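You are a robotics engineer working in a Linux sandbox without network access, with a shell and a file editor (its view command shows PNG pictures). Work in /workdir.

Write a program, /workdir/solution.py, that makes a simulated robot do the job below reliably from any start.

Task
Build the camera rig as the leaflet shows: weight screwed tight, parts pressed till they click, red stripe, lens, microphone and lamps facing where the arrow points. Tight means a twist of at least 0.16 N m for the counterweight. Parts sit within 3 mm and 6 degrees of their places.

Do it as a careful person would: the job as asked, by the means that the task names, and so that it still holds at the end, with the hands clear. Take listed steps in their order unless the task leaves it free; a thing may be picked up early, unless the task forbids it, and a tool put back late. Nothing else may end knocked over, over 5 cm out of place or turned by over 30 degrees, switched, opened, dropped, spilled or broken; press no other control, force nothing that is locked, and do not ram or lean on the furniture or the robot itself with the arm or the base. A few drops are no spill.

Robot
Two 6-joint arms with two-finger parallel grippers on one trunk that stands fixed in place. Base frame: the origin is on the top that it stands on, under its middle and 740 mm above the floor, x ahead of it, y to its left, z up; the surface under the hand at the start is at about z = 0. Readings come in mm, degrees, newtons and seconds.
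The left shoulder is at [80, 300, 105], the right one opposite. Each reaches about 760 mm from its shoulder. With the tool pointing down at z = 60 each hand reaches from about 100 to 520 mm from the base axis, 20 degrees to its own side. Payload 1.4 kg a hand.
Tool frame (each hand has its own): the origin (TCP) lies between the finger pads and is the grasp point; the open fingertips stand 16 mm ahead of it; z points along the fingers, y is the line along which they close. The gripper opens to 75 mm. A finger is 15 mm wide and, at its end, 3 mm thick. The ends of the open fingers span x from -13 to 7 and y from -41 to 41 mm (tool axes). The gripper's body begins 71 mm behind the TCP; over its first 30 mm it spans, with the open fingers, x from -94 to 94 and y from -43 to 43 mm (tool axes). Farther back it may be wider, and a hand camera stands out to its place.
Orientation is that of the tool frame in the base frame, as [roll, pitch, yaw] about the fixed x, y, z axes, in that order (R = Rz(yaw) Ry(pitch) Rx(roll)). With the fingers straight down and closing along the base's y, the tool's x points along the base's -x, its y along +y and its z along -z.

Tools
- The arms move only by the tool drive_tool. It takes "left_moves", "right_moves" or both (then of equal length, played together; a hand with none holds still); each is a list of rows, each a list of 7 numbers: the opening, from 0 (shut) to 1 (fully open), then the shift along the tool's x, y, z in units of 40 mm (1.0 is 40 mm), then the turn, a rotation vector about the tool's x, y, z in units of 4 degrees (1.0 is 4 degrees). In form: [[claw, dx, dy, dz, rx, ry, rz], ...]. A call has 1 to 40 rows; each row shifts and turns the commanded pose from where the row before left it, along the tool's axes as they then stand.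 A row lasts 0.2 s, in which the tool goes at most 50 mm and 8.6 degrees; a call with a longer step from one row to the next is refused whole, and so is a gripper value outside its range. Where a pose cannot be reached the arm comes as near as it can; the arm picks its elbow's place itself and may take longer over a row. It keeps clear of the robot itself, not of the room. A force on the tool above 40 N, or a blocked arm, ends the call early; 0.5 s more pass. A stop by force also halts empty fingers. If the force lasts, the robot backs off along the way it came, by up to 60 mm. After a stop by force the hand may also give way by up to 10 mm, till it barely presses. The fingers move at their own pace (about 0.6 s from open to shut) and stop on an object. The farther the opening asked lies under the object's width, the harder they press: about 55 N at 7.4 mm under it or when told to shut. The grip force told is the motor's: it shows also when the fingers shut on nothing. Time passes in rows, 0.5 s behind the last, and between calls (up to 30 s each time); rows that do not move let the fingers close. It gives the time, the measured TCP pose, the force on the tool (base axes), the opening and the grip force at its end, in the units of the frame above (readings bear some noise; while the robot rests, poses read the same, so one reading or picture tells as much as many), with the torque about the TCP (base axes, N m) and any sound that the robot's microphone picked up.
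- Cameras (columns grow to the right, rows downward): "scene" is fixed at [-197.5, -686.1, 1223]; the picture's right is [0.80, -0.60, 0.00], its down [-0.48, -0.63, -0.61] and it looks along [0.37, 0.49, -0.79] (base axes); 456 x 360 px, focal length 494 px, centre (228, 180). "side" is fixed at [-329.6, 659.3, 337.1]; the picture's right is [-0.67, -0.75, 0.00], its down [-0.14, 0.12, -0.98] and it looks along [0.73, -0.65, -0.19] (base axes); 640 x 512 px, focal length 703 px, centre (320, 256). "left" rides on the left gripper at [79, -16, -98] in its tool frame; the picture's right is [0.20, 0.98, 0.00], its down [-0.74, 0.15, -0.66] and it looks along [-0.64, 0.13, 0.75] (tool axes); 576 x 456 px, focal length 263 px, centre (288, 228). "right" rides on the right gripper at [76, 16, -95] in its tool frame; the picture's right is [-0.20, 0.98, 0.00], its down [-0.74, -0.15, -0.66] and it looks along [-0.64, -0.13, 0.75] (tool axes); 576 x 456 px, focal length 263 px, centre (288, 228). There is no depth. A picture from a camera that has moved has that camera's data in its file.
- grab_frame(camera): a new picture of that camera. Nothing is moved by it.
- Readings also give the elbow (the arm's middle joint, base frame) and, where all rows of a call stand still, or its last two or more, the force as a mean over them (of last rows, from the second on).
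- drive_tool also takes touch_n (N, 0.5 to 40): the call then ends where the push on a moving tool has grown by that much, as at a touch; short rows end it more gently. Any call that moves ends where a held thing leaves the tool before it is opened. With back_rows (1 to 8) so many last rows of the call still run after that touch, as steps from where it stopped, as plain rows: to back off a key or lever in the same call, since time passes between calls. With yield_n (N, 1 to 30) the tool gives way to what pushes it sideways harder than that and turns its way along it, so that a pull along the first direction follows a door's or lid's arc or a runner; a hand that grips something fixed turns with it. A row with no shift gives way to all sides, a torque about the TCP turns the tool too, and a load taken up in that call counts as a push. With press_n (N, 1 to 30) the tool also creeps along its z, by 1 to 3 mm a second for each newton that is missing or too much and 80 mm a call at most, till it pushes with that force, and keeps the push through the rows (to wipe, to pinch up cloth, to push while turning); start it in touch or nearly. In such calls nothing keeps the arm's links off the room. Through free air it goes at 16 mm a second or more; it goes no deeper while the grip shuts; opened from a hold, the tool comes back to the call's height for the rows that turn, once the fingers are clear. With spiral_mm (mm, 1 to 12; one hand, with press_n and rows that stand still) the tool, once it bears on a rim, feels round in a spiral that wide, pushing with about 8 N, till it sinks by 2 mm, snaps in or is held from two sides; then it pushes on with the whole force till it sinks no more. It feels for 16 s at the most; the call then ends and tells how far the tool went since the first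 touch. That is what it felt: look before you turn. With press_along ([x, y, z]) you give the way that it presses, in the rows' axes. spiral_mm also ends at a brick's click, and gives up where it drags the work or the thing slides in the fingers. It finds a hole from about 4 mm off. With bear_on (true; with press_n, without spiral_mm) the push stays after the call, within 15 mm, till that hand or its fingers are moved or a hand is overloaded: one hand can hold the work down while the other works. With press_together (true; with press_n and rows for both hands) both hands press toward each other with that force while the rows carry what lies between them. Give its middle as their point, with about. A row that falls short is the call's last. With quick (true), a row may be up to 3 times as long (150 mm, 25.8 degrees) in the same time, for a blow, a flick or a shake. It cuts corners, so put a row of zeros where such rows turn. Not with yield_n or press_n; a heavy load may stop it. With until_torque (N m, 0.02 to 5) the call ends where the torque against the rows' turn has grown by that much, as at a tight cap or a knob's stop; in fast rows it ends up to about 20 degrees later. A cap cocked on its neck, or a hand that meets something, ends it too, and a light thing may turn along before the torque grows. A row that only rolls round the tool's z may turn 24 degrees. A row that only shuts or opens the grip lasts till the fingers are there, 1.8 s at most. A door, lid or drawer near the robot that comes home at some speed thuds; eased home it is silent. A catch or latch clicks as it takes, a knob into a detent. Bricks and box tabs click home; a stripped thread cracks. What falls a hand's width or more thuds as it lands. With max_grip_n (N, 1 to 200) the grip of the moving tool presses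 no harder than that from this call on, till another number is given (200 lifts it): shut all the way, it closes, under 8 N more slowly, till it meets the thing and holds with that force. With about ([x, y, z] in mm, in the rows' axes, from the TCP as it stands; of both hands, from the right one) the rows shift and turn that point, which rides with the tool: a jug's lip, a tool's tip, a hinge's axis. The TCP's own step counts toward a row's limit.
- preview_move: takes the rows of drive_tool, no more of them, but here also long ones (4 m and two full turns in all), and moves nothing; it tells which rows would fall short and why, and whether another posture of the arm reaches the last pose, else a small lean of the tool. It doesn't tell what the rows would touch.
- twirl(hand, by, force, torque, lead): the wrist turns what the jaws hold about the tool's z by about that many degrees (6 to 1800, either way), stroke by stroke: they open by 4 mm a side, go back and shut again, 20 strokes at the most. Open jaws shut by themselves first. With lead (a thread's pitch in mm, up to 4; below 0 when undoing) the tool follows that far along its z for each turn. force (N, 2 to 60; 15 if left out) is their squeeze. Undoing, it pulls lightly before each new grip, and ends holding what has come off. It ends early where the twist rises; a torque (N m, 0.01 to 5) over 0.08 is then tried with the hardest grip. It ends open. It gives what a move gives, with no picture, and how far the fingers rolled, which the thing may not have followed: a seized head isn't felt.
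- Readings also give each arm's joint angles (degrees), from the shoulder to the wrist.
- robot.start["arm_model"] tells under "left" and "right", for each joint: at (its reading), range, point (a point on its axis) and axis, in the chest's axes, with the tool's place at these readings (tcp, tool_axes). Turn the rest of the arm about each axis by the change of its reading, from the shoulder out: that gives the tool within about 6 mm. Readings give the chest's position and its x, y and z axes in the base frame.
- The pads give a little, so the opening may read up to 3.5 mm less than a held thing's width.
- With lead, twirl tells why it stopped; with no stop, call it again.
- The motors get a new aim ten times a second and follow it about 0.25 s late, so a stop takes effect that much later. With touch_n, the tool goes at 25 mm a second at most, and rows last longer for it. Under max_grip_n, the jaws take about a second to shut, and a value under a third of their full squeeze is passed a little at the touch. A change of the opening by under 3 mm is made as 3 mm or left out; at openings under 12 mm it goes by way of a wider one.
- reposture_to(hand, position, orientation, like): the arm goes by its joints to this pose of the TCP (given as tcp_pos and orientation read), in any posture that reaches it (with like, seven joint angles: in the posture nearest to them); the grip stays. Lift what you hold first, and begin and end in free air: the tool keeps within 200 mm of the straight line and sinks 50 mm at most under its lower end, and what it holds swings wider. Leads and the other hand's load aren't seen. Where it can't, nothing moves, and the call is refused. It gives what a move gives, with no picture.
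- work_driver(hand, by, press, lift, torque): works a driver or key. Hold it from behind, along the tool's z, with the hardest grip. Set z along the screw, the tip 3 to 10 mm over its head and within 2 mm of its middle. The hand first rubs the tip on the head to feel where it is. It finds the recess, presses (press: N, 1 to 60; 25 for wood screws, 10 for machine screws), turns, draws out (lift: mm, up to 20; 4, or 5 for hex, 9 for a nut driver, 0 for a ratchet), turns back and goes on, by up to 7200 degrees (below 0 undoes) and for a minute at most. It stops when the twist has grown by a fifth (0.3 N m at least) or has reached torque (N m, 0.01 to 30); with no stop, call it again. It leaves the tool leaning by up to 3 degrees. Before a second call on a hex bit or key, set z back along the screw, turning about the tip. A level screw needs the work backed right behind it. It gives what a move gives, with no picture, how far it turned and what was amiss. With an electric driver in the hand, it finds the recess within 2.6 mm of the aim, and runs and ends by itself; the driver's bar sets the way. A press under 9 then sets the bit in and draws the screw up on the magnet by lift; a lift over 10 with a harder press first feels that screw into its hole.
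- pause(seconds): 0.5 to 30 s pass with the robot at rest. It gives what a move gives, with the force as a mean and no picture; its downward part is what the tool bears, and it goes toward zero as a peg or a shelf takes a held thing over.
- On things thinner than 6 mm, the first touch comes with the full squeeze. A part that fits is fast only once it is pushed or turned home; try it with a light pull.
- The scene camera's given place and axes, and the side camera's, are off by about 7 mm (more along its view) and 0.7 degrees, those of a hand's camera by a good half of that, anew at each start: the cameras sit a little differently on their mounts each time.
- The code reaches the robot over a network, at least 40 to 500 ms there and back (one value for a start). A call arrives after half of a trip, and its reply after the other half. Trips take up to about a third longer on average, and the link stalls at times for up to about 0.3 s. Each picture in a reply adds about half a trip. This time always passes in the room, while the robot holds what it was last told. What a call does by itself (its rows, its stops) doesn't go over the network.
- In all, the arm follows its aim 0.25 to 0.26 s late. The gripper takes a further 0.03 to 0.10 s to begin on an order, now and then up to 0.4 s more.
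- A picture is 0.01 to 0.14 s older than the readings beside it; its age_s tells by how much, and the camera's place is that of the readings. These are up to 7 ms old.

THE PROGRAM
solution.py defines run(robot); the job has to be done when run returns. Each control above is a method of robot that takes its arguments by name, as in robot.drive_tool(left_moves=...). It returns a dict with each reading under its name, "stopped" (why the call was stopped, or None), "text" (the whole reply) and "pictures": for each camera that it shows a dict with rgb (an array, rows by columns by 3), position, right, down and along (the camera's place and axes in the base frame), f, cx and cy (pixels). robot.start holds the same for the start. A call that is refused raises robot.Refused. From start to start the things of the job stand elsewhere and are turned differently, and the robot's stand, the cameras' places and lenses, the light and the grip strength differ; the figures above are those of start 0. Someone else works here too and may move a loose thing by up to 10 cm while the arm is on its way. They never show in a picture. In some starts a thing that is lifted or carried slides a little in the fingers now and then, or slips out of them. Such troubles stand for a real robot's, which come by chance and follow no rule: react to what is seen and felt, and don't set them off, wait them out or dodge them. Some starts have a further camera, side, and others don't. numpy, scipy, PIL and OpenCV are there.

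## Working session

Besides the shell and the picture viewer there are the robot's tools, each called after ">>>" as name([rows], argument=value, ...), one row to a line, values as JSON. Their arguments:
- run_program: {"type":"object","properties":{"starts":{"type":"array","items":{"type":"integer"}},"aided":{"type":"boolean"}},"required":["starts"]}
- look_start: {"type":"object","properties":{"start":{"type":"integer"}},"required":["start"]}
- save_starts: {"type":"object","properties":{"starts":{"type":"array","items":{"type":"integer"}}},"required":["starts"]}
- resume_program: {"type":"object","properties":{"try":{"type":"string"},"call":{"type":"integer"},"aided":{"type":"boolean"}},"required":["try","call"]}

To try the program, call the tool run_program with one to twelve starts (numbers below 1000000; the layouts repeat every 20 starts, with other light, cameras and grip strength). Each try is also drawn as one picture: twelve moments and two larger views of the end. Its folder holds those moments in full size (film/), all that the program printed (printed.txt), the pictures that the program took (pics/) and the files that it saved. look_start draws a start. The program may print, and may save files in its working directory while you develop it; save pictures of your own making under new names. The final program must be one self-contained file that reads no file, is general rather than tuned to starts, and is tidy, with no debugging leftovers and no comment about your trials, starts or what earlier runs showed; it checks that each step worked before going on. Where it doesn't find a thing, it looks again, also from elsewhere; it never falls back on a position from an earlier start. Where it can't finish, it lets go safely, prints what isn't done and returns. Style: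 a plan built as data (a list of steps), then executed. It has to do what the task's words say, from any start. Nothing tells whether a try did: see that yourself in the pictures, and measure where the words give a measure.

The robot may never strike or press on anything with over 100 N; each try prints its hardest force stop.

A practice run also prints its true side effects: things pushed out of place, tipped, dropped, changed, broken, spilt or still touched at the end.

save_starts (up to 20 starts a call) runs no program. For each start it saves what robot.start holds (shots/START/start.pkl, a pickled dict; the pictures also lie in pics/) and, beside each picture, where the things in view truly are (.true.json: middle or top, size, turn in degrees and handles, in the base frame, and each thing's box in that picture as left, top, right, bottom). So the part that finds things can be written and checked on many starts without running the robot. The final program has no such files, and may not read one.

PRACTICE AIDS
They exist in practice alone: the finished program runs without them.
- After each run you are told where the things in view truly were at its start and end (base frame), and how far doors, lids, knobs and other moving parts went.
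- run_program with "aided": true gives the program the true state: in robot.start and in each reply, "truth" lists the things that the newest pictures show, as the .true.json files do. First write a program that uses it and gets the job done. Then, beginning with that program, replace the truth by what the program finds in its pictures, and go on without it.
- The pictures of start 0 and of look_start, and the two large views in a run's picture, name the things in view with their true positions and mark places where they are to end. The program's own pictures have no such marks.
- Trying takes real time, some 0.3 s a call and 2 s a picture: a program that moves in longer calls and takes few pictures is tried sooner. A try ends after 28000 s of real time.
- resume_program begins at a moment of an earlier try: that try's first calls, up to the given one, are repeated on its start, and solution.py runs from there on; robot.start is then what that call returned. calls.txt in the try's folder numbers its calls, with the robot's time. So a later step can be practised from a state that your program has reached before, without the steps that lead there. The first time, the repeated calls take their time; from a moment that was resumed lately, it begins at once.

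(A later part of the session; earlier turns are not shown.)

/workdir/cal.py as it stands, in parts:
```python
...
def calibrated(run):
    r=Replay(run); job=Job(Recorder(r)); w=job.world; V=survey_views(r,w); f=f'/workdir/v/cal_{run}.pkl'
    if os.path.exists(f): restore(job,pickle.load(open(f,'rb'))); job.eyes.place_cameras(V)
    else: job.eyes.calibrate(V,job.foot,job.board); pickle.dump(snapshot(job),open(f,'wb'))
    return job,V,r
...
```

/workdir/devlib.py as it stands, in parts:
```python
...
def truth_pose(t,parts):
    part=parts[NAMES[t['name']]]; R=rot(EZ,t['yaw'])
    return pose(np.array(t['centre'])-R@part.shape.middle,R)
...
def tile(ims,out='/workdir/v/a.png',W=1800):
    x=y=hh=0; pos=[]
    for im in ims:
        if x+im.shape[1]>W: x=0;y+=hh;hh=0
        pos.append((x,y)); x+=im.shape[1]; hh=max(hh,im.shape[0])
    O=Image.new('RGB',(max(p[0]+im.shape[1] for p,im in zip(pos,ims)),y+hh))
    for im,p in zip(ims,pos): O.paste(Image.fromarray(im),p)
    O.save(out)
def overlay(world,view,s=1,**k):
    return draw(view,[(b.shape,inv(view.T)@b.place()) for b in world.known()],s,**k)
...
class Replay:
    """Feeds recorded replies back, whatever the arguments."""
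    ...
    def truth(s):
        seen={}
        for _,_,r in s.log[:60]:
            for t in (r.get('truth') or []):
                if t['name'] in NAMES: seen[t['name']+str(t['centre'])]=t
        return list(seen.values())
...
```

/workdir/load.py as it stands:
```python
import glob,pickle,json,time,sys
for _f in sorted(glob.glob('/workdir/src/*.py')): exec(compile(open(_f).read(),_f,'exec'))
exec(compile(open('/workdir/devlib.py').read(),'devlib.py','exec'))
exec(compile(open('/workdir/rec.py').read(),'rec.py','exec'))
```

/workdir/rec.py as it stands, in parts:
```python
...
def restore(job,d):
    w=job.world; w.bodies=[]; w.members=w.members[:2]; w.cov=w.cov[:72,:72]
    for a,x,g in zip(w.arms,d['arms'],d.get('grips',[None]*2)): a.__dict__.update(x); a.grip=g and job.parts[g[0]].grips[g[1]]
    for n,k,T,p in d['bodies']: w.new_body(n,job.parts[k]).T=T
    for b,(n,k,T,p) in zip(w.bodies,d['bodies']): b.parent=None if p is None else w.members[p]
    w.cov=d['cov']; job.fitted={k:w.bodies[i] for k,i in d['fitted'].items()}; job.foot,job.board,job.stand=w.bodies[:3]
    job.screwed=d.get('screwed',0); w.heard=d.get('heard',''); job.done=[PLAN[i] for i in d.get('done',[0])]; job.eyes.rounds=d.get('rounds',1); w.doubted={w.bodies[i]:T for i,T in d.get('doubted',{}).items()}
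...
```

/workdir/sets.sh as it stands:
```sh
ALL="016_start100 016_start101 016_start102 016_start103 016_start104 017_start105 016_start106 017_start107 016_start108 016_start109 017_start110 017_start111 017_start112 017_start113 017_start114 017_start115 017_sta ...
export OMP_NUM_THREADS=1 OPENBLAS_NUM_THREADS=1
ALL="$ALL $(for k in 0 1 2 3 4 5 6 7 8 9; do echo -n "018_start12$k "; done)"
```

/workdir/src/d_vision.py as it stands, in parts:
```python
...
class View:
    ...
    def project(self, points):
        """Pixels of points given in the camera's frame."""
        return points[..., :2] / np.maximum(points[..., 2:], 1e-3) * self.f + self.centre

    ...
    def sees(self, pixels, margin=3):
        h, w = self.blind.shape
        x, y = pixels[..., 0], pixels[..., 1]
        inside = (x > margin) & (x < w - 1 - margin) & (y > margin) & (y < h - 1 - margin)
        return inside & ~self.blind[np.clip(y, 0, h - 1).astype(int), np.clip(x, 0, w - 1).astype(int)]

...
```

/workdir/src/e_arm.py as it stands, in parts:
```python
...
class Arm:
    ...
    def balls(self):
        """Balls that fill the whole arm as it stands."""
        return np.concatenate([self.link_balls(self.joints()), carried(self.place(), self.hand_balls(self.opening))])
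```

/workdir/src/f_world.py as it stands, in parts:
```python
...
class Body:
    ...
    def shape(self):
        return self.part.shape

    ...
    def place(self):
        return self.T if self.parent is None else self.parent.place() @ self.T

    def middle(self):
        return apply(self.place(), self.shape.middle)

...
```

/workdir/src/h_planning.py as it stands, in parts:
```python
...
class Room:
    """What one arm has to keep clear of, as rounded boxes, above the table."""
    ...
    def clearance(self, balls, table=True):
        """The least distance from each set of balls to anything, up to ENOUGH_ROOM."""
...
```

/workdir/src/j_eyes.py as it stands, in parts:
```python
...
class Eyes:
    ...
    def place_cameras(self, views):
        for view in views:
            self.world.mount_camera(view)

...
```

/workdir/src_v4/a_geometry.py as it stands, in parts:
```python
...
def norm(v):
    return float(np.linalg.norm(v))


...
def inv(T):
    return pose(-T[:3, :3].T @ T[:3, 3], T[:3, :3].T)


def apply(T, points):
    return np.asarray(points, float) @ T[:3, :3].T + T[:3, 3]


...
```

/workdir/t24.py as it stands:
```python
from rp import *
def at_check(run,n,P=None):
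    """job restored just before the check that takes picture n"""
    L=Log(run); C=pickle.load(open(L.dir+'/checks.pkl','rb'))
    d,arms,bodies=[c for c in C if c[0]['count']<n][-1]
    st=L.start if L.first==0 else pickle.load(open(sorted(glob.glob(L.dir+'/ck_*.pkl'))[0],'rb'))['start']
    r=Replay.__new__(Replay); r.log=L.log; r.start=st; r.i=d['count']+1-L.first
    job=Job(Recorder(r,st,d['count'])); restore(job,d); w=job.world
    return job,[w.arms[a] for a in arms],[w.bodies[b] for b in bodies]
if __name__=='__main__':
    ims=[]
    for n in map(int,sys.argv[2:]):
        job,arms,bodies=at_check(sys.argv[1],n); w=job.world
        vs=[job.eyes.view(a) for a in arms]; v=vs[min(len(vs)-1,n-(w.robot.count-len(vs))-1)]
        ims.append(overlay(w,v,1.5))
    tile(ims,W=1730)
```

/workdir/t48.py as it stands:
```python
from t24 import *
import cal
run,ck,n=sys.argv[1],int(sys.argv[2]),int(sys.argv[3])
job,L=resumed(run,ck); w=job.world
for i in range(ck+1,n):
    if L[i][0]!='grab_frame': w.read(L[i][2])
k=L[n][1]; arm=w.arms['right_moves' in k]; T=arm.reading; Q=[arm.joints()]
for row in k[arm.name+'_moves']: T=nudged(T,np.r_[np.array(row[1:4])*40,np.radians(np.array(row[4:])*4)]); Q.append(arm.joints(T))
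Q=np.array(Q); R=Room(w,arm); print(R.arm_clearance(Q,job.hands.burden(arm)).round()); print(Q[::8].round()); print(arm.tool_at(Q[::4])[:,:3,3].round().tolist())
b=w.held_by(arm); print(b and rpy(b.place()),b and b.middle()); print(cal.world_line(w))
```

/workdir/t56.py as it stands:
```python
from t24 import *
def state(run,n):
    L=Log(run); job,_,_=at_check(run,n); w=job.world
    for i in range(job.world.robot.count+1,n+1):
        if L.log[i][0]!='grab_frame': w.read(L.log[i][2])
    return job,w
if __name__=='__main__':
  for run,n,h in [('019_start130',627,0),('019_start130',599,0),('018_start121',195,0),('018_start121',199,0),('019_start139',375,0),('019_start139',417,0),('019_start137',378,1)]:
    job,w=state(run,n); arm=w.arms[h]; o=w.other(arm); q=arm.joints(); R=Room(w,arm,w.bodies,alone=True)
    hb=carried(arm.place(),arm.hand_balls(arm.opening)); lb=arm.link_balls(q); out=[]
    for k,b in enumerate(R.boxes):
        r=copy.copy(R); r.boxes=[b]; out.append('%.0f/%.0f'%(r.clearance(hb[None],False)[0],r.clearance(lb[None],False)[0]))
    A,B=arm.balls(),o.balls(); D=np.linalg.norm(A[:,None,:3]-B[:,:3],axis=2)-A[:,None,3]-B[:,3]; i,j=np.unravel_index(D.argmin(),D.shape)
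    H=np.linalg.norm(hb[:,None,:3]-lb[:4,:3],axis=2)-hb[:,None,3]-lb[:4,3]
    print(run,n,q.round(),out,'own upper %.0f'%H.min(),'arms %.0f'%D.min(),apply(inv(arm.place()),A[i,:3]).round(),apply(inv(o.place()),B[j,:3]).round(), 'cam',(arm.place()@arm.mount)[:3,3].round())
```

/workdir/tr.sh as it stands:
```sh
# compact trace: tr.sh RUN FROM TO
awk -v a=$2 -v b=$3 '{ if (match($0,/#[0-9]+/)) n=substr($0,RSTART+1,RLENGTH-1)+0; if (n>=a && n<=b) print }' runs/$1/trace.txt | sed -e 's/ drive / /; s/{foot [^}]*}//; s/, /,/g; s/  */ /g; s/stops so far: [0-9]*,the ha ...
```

```bash
cd /workdir; . ./sets.sh; cat > t58.py <<'E'
# when did bystanders move
import pickle,sys,numpy as np
for run in sys.argv[1:]:
    L=pickle.load(open(f'runs/{run}/log.pkl','rb')); last={}
    for i,(n,k,r) in enumerate(L):
        for t in r.get('truth') or []:
            if t['name'] in('napkin tub','towel tub','laundry tub','filter stand','camera rig leaflet','prep board','rig foot'):
                c=np.r_[t['centre'],t['yaw']]
                if t['name'] in last and abs(c-last[t['name']][1]).max()>1.5: print(run,t['name'],last[t['name']][0],'->',i,(c-last[t['name']][1]).tolist())
                if t['name'] not in last or abs(c-last[t['name']][1]).max()>1.5: last[t['name']]=[i,c]
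                last[t['name']][0]=i
E
python t58.py $(cd runs; ls -d 019*); grep -h "LEG\|SETB" runs/019_start133/trace.txt | tail -14 | cut -c1-100; grep -h "SETB" -B3 runs/019_start13[124]/trace.txt | grep -v "look\|WORLD\|CHECKP\|STEP" | cut -c1-190;  grep WORLD runs/019_start132/trace.txt | grep -o "lamp[^ ]*\( [^ ]*\)\{5\}" | awk 'NR%2==0' 
```

```text
019_start133 napkin tub 429 -> 430 [3.0, -1.0, 0.0, -1.0]
019_start133 filter stand 434 -> 435 [-2.0, 0.0, 0.0, 0.0]
 LEG put_down microphone left grip 0 tilt 0 cost 5.6  #261
 LEG take microphone left grip 0 tilt 45 cost 2.7 last #269
 LEG line_up microphone left grip 0 tilt 45 cost 2.7 last #276
 LEG take lamp right grip 3 tilt 45 cost 3.9 last #298
 LEG line_up lamp right grip 3 tilt 45 cost 3.9 last #306
 LEG take lamp right grip 0 tilt 15 cost 7.4  #330
 LEG put_down lamp right grip 0 tilt 15 cost 7.4  #339
 LEG take lamp left grip 3 tilt 45 cost 3.9 last #348
 LEG line_up lamp left grip 3 tilt 45 cost 3.9 last #358
 LEG take filter right grip 1 tilt 45 cost 5.1 last #381
 LEG line_up filter right grip 1 tilt 45 cost 5.1 last #391
 LEG take filter right grip 2 tilt 60 cost 9.6  #425
 LEG hand_over filter right grip 2 tilt 59 cost 8.4  #436
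 LEG line_up filter left grip 1 tilt 66 cost 1.8 last #447
     CHECK weight moved [0.1, 1.7, -1.8, 1.2, 0.2, 0.2] est [196.7, -207.2, 23.6, -7.8, 23.4, 158.8] true [196.0, -205.0, 24.0] y -164.0 t 25
SETBACK #42 Setback('the weight is not where it was')
--
     CHECK rail moved [-0.0, 0.0, 0.0, -0.0, -0.0, -0.0] est [465.7, -70.5, 23.9, -0.5, 0.1, -89.9] true [430.0, 11.0, 24.0] y -90.0 t 0
SETBACK #170 Setback('the rail is not where it was')
--
     CHECK foot moved [0.0, 0.1, -0.0, -0.0, -0.0, -0.0] est [318.5, -69.1, 27.0, 0.1, 0.0, -90.0] true [318.0, -70.0, 28.0] y -90.0 t 0
SETBACK #356 Setback('no way was found to bring the second lamp')
--
SETBACK #391 Setback('no way was found to bring the second lamp')
--
SETBACK #425 Setback('no way was found to bring the second lamp')
--
SETBACK #459 Setback('no way was found to bring the second lamp')
--
SETBACK #493 Setback('no way was found to bring the second lamp')
--
     CHECK filter moved [-0.1, -0.1, 2.4, -0.0, 0.5, 0.4] est [272.7, -310.4, 88.1, 0.1, 0.5, 90.4] true [272.0, -310.0, 86.0] y -90.0 t 0
 LEG hand_over filter right grip 0 tilt 8 cost 11.6  #375
  #376 drive r 20  [364.2, 2.7, 416.4] F [-0.7, -0.1, -1.6] o 3.2   {filt 387 26 396 y-27 t79} {foot 268 -20 28 y-90 t0}
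SETBACK #376 Setback('there is no clear way for the left arm')
lamp[603, -405, 14, -92, 0, -103]
lamp[603, -405, 14, -92, 1, -103]
lamp[604, -404, 14, -92, 0, -103]
lamp[604, -404, 14, -92, 0, -103]
lamp[603, -404, 14, -92, 0, -102]
lamp[604, -404, 14, -92, 0, -103]
lamp[603, -404, 15, -92, 0, -103]
```

```bash
cd /workdir; . ./sets.sh; bash tr.sh 019_start133 425 437 190 | grep -v CHECKP; bash tr.sh 019_start131 40 42 200 | grep -v WORLD;  python t48.py 019_start133 425 430 | cut -c1-600; cat rp.py
```

```text
 #425 look l filt:28/0.95 lamp:51/1.00 micr:85/0.84
 #425 look r boar:110/0.99 filt:83/0.97 rail:27/1.00 came:62/0.94 lamp:13/0.87 lamp:168/0.99 micr:115/0.87
 #425 look l filt:28/0.98 lamp:51/1.00 micr:85/0.85
 CHECK foot moved [-0.1,-0.1,0.0,-0.0,-0.0,0.3] est [319.4,29.4,26.7,0.1,0.0,-90.0] true [319.0,30.0,28.0] y -90.0 t 0
STEP slide second filter #425
 LEG take filter right grip 2 tilt 60 cost 9.6 #425
 #426 l 22 [234.1,509.5,242.9] F [-0.9,-1.3,-3.1] o 0.0 {filt 300 -84 222 y-89 t2} 
 #427 r 30 [274.8,-284.6,112.4] F [0.1,-0.2,0.8] o 11.7 {filt 273 -260 49 y-90 t0} 
 #428 look r foot:18/0.99 boar:191/1.00 stan:82/1.00 filt:31/0.77
 #428 look r foot:18/1.00 boar:191/1.00 stan:84/0.98 filt:29/0.85
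 CHECK filter moved [0.0,0.0,-0.0,-0.0,-0.0,0.0] est [273.5,-261.2,49.2,-0.2,-0.0,-90.2] true [273.0,-260.0,49.0] y -90.0 t 0
 #429 r 3 [276.1,-285.8,76.8] F [-2.1,1.4,1.6] o 11.7 {filt 273 -260 49 y-90 t0} 
 #430 r 6 [277.1,-286.6,60.7] F [4.3,-5.7,7.5] o 11.5 {filt 273 -260 49 y-90 t0} 
 #431 r 2 [277.1,-286.5,60.2] F [2.4,-4.3,12.7] o 11.5 {filt 273 -260 49 y-90 t0} 
 #432 r 2 [276.0,-285.6,59.3] F [3.4,-7.2,12.0] o 11.5 {filt 273 -260 49 y-90 t0} 
 #433 r 1 {'max_grip_n': 200} [274.7,-285.7,59.1] F [0.59,-8.28,13.12] o 3.0 M [-1.54,0.02,-0.13] {filt 272 -260 49 y-91 t1} 
 #434 r 4 [274.4,-286.7,62.2] F [-0.3,-0.4,-1.1] o 3.0 {filt 271 -261 51 y-90 t2} 
 #435 r 5 [273.5,-285.8,93.3] F [0.0,-0.2,-1.2] o 3.0 {filt 270 -259 82 y-90 t1} 
 #436 look r foot:13/0.96 boar:145/1.00 stan:108/0.98
 #436 look r foot:13/0.96 boar:145/1.00 stan:109/0.99 filt:44/0.87 | dfilt [0.4,0.5,-0.2,0.5,-1.0,-0.2]
 CHECK filter moved [-4.0,-0.4,-3.4,-0.7,1.7,0.5] est [271.7,-258.6,79.4,-1.2,0.8,-89.5] true [270.0,-259.0,82.0] y -90.0 t 1
 LEG hand_over filter right grip 2 tilt 59 cost 8.4 #436
 #437 r 32 [382.7,-144.5,271.5] F [2.9,-1.5,2.0] o 3.0 {filt 385 -121 257 y-101 t16} 
 #40 r 10 [230.2,-502.9,233.6] F [1.8,-1.5,2.6] o 0.0 
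CHECKPOINT #40
STEP mount counterweight #40
 LEG take weight right grip 0 tilt 15 cost 2.3 last #40
 #41 r 28 [180.9,-192.3,81.9] F [2.7,0.8,0.4] o 59.8 M [0.0,0.03,-0.02] {weig 196 -205 24 y-164 t25} 
 #42 look r foot:90/1.00 boar:214/0.43 stan:121/0.70 filt:53/0.92 filt:55/0.92 colu:61/1.00 rail:38/0.98 lamp:9/1.00 lamp:45/1.00 micr:30/0.94 weig:72/0.80
 #42 look r foot:91/0.99 boar:215/0.43 stan:121/0.69 filt:53/0.92 filt:55/0.92 colu:61/1.00 rail:37/0.98 lamp:9/1.00 lamp:45/1.00 micr:30/0.94 weig:71/0.81
 CHECK weight moved [0.1,1.7,-1.8,1.2,0.2,0.2] est [196.7,-207.2,23.6,-7.8,23.4,158.8] true [196.0,-205.0,24.0] y -164.0 t 25
SETBACK #42 Setback('the weight is not where it was')
RECOVER #42 ['weight']
[7. 6. 5. 4. 4. 4. 3.]
[[-35.  26. 108.  92. -45.  36.]]
[[275.0, -286.0, 75.0], [275.0, -287.0, 61.0]]
None None
foot[319, 29, 27, 0, 0, -90] boar[354, 29, 5, 0, 0, 90] stan[299, -261, 18, 0, 0, -90] filt[273, -261, 49, 0, 0, -90] filt[301, -86, 222, -1, 0, -88] leaf[607, 260, 133, 0, 0, -90] laun[651, -123, 36, 0, 0, -90] towe[434, 580, 31, 0, 0, 90] napk[440, -548, 31, 0, 0, 90] colu[304, 29, 82, 0, 0, -90] rail[304, 30, 141, 0, 0, -89] came[285, 30, 180, 0, 0, -89] lamp[302, 145, 191, 0, 0, -89] lamp[307, -86, 191, -1, 0, -88] micr[297, 30, 232, 0, 0, -90] weig[381, 30, 43, 0, 0, -90]
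from load import *
class Log:
    """random access to a run's calls by number"""
    def __init__(s,run):
        s.dir=f'/workdir/runs/{run}'; s.log=pickle.load(open(s.dir+'/log.pkl','rb')); s.start=s.log[0][2]
        s.first=len(open(s.dir+'/calls.txt').read().strip().split('\n'))-(len(s.log)-1)
    def __getitem__(s,n): return s.log[n-s.first]
def resumed(run,ck,ckrun=None):
    L=Log(run); d=pickle.load(open(f'/workdir/runs/{ckrun or run}/ck_{ck}.pkl','rb'))
    r=Replay.__new__(Replay); r.log=L.log; r.start=L.start; r.i=d['count']+1-L.first
    rec=Recorder(r,d['start'],d['count']); job=Job(rec); restore(job,d); return job,L
class Stop(Exception): pass
def views_at(job,calls,todo,draw_=None):
    out=[]; w=job.world; fit=w.fit
    def f(view,doubtful=(),**k):
        s=fit(view,doubtful,**k)
        if w.robot.count in calls:
            out.append(draw_(w,view,s) if draw_ else overlay(w,view,1.5))
            if w.robot.count>=max(calls): raise Stop
        return s
    w.fit=f
    try: todo()
    except Stop: pass
    return out
```

```bash
cd /workdir; . ./sets.sh; cat > t59.py <<'E'
from t56 import *
import cal
job,w=state('019_start133',431); arm=w.arms[1]; A=arm.balls(); tub=[b for b in w.bodies if b.name=='napkin tub'][0]
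R=Room(w,arm,[b for b in w.bodies if b is not tub],alone=True); R.boxes=R.boxes[:3]
c=R.clearance(A[:,None],False); 
for i in np.argsort(c)[:3]: print(i,c[i],A[i].round(),apply(inv(arm.place()),A[i,:3]).round())
print({t['name']:t['size'] for t in Replay('019_start133').truth() if 'tub' in t['name']}, tub.shape.low,tub.shape.high)
for run in sorted(glob.glob('v/found_*.pkl'))[::3]:
    d=pickle.load(open(run,'rb')); run=run[8:-4]; TR={t['name']:t for t in Replay(run).truth()}; out=[]; B={n:T for n,k,T,p in d['bodies']}
    off=B['foot'][:2,3]-TR['rig foot']['centre'][:2]
    print(run,[(n[:4],(B[n][:2,3]-off-TR[n]['centre'][:2]).round().tolist()) for n in('napkin tub','towel tub','laundry tub') if n in TR and B[n] is not None])
job,V,r=cal.calibrated('017_start113'); d=pickle.load(open('v/found_017_start113.pkl','rb')); restore(job,d); w=job.world; job.eyes.place_cameras(V)
tub=[b for b in w.bodies if b.name=='napkin tub'][0]; t=[t for t in r.truth() if t['name']=='napkin tub'][0]; tub.T=truth_pose(t,job.parts); tub.T[2,3]=0
ims=[]; c=tub.middle()+(0,80,0)
for v in sorted([v for v in V if v.sees(v.project(apply(inv(v.T),c)[None]))[0]],key=lambda v:norm(v.T[:3,3]-c))[:3]:
    p=v.project(apply(inv(v.T),c)[None])[0]; x,y=576-p[0],456-p[1]; ims.append(overlay(w,v,2,box=(max(x-130,0),max(y-110,0),x+130,y+110)))
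tile(ims)
E
python t59.py
```

```text
13 4.200439453125 [ 308. -477.   60.   42.] [ -91.   34. -166.]
12 11.973487854003906 [ 317. -484.  101.   42.] [ -58.   43. -192.]
11 23.75720977783203 [ 326. -491.  142.   42.] [ -25.   51. -219.]
{'napkin tub': [280.0, 166.0, 60.0], 'towel tub': [220.0, 166.0, 60.0], 'laundry tub': [280.0, 166.0, 70.0]} [-139.99  -82.99    0.  ] [139.99  82.99  61.  ]
007_start0 [('napk', [5.0, -5.0]), ('towe', [0.0, 4.0]), ('laun', [3.0, 4.0])]
015_start1 [('napk', [5.0, -2.0]), ('towe', [2.0, 7.0]), ('laun', [2.0, -1.0])]
016_start101 [('napk', [5.0, -19.0]), ('towe', [2.0, 7.0]), ('laun', [2.0, -2.0])]
016_start104 [('napk', [0.0, -1.0]), ('towe', [1.0, 2.0]), ('laun', [1.0, 1.0])]
016_start109 [('napk', [3.0, -3.0]), ('towe', [1.0, 4.0]), ('laun', [1.0, 0.0])]
017_start110 [('napk', [4.0, -3.0]), ('towe', [0.0, 3.0]), ('laun', [3.0, -1.0])]
017_start113 [('napk', [3.0, -2.0]), ('towe', [1.0, 6.0]), ('laun', [4.0, 1.0])]
017_start116 [('napk', [3.0, -9.0]), ('towe', [0.0, 3.0]), ('laun', [3.0, -2.0])]
017_start119 [('napk', [4.0, -4.0]), ('towe', [0.0, 2.0]), ('laun', [1.0, 1.0])]
018_start122 [('napk', [8.0, -17.0]), ('towe', [1.0, 5.0]), ('laun', [3.0, 3.0])]
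018_start125 [('napk', [5.0, -3.0]), ('towe', [2.0, 8.0]), ('laun', [3.0, -2.0])]
018_start128 [('napk', [4.0, -2.0]), ('towe', [2.0, 6.0]), ('laun', [4.0, -4.0])]
```

View /workdir/v/a.png

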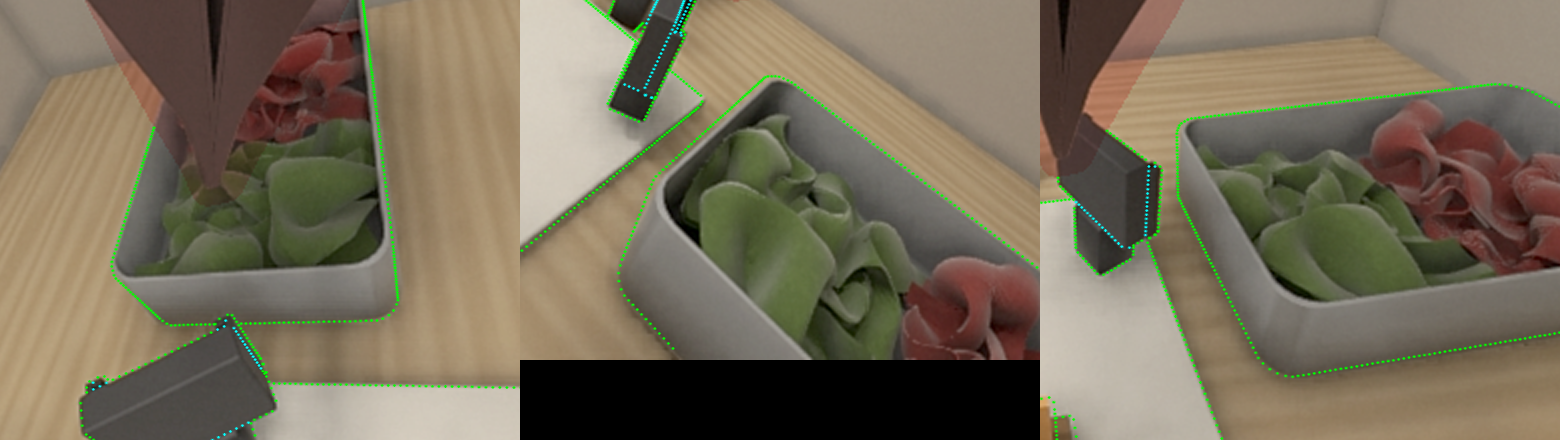

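```bash
cd /workdir; ls; wc -l src/*.py; cat build.sh; cat x6.py
```

```text
ba.py
both.sh
build.sh
build0.sh
cal.py
crop.py
devlib.py
dims.py
e1.py
e2.py
e3.py
e4.py
e5.py
e6.py
e7.py
e8.py
ed.py
fake.py
kin.py
lib0.py
lib1.py
load.py
mont.py
o1.txt
o2.txt
o3.txt
pics
rec.py
rp.py
runs
sets.sh
shots
solution.py
src
src_v1
src_v2
src_v3
src_v4
start0
t1.py
t10.py
t11.py
t12.py
t13.py
t14.py
t15.py
t16.py
t17.py
t18.py
t19.py
t2.py
t20.py
t21.py
t22.py
t23.py
t24.py
t25.py
t26.py
t27.py
t28.py
t29.py
t3.py
t30.py
t31.py
t32.py
t33.py
t34.py
t35.py
t36.py
t37.py
t38.py
t39.py
t4.py
t40.py
t41.py
t42.py
t43.py
t44.py
t45.py
t46.py
t47.py
t48.py
t49.py
t5.py
t50.py
t51.py
t52.py
t53.py
t54.py
t56.py
t57.py
t58.py
t59.py
t6.py
t7.py
t8.py
t9.py
tr.sh
truthworld.py
v
vtools.py
x1.py
x2.py
x3.py
x4.py
x5.py
x6.py
x7.py
   133 src/a_geometry.py
   171 src/b_shapes.py
   146 src/c_parts.py
   197 src/d_vision.py
   219 src/e_arm.py
   223 src/f_world.py
   303 src/g_search.py
   182 src/h_planning.py
   139 src/i_motion.py
   190 src/j_eyes.py
   210 src/k_legs.py
   502 src/l_job.py
  2615 total
cat src/*.py devlib.py rec.py $@ > solution.py
def run(robot): dev_run(robot)
```

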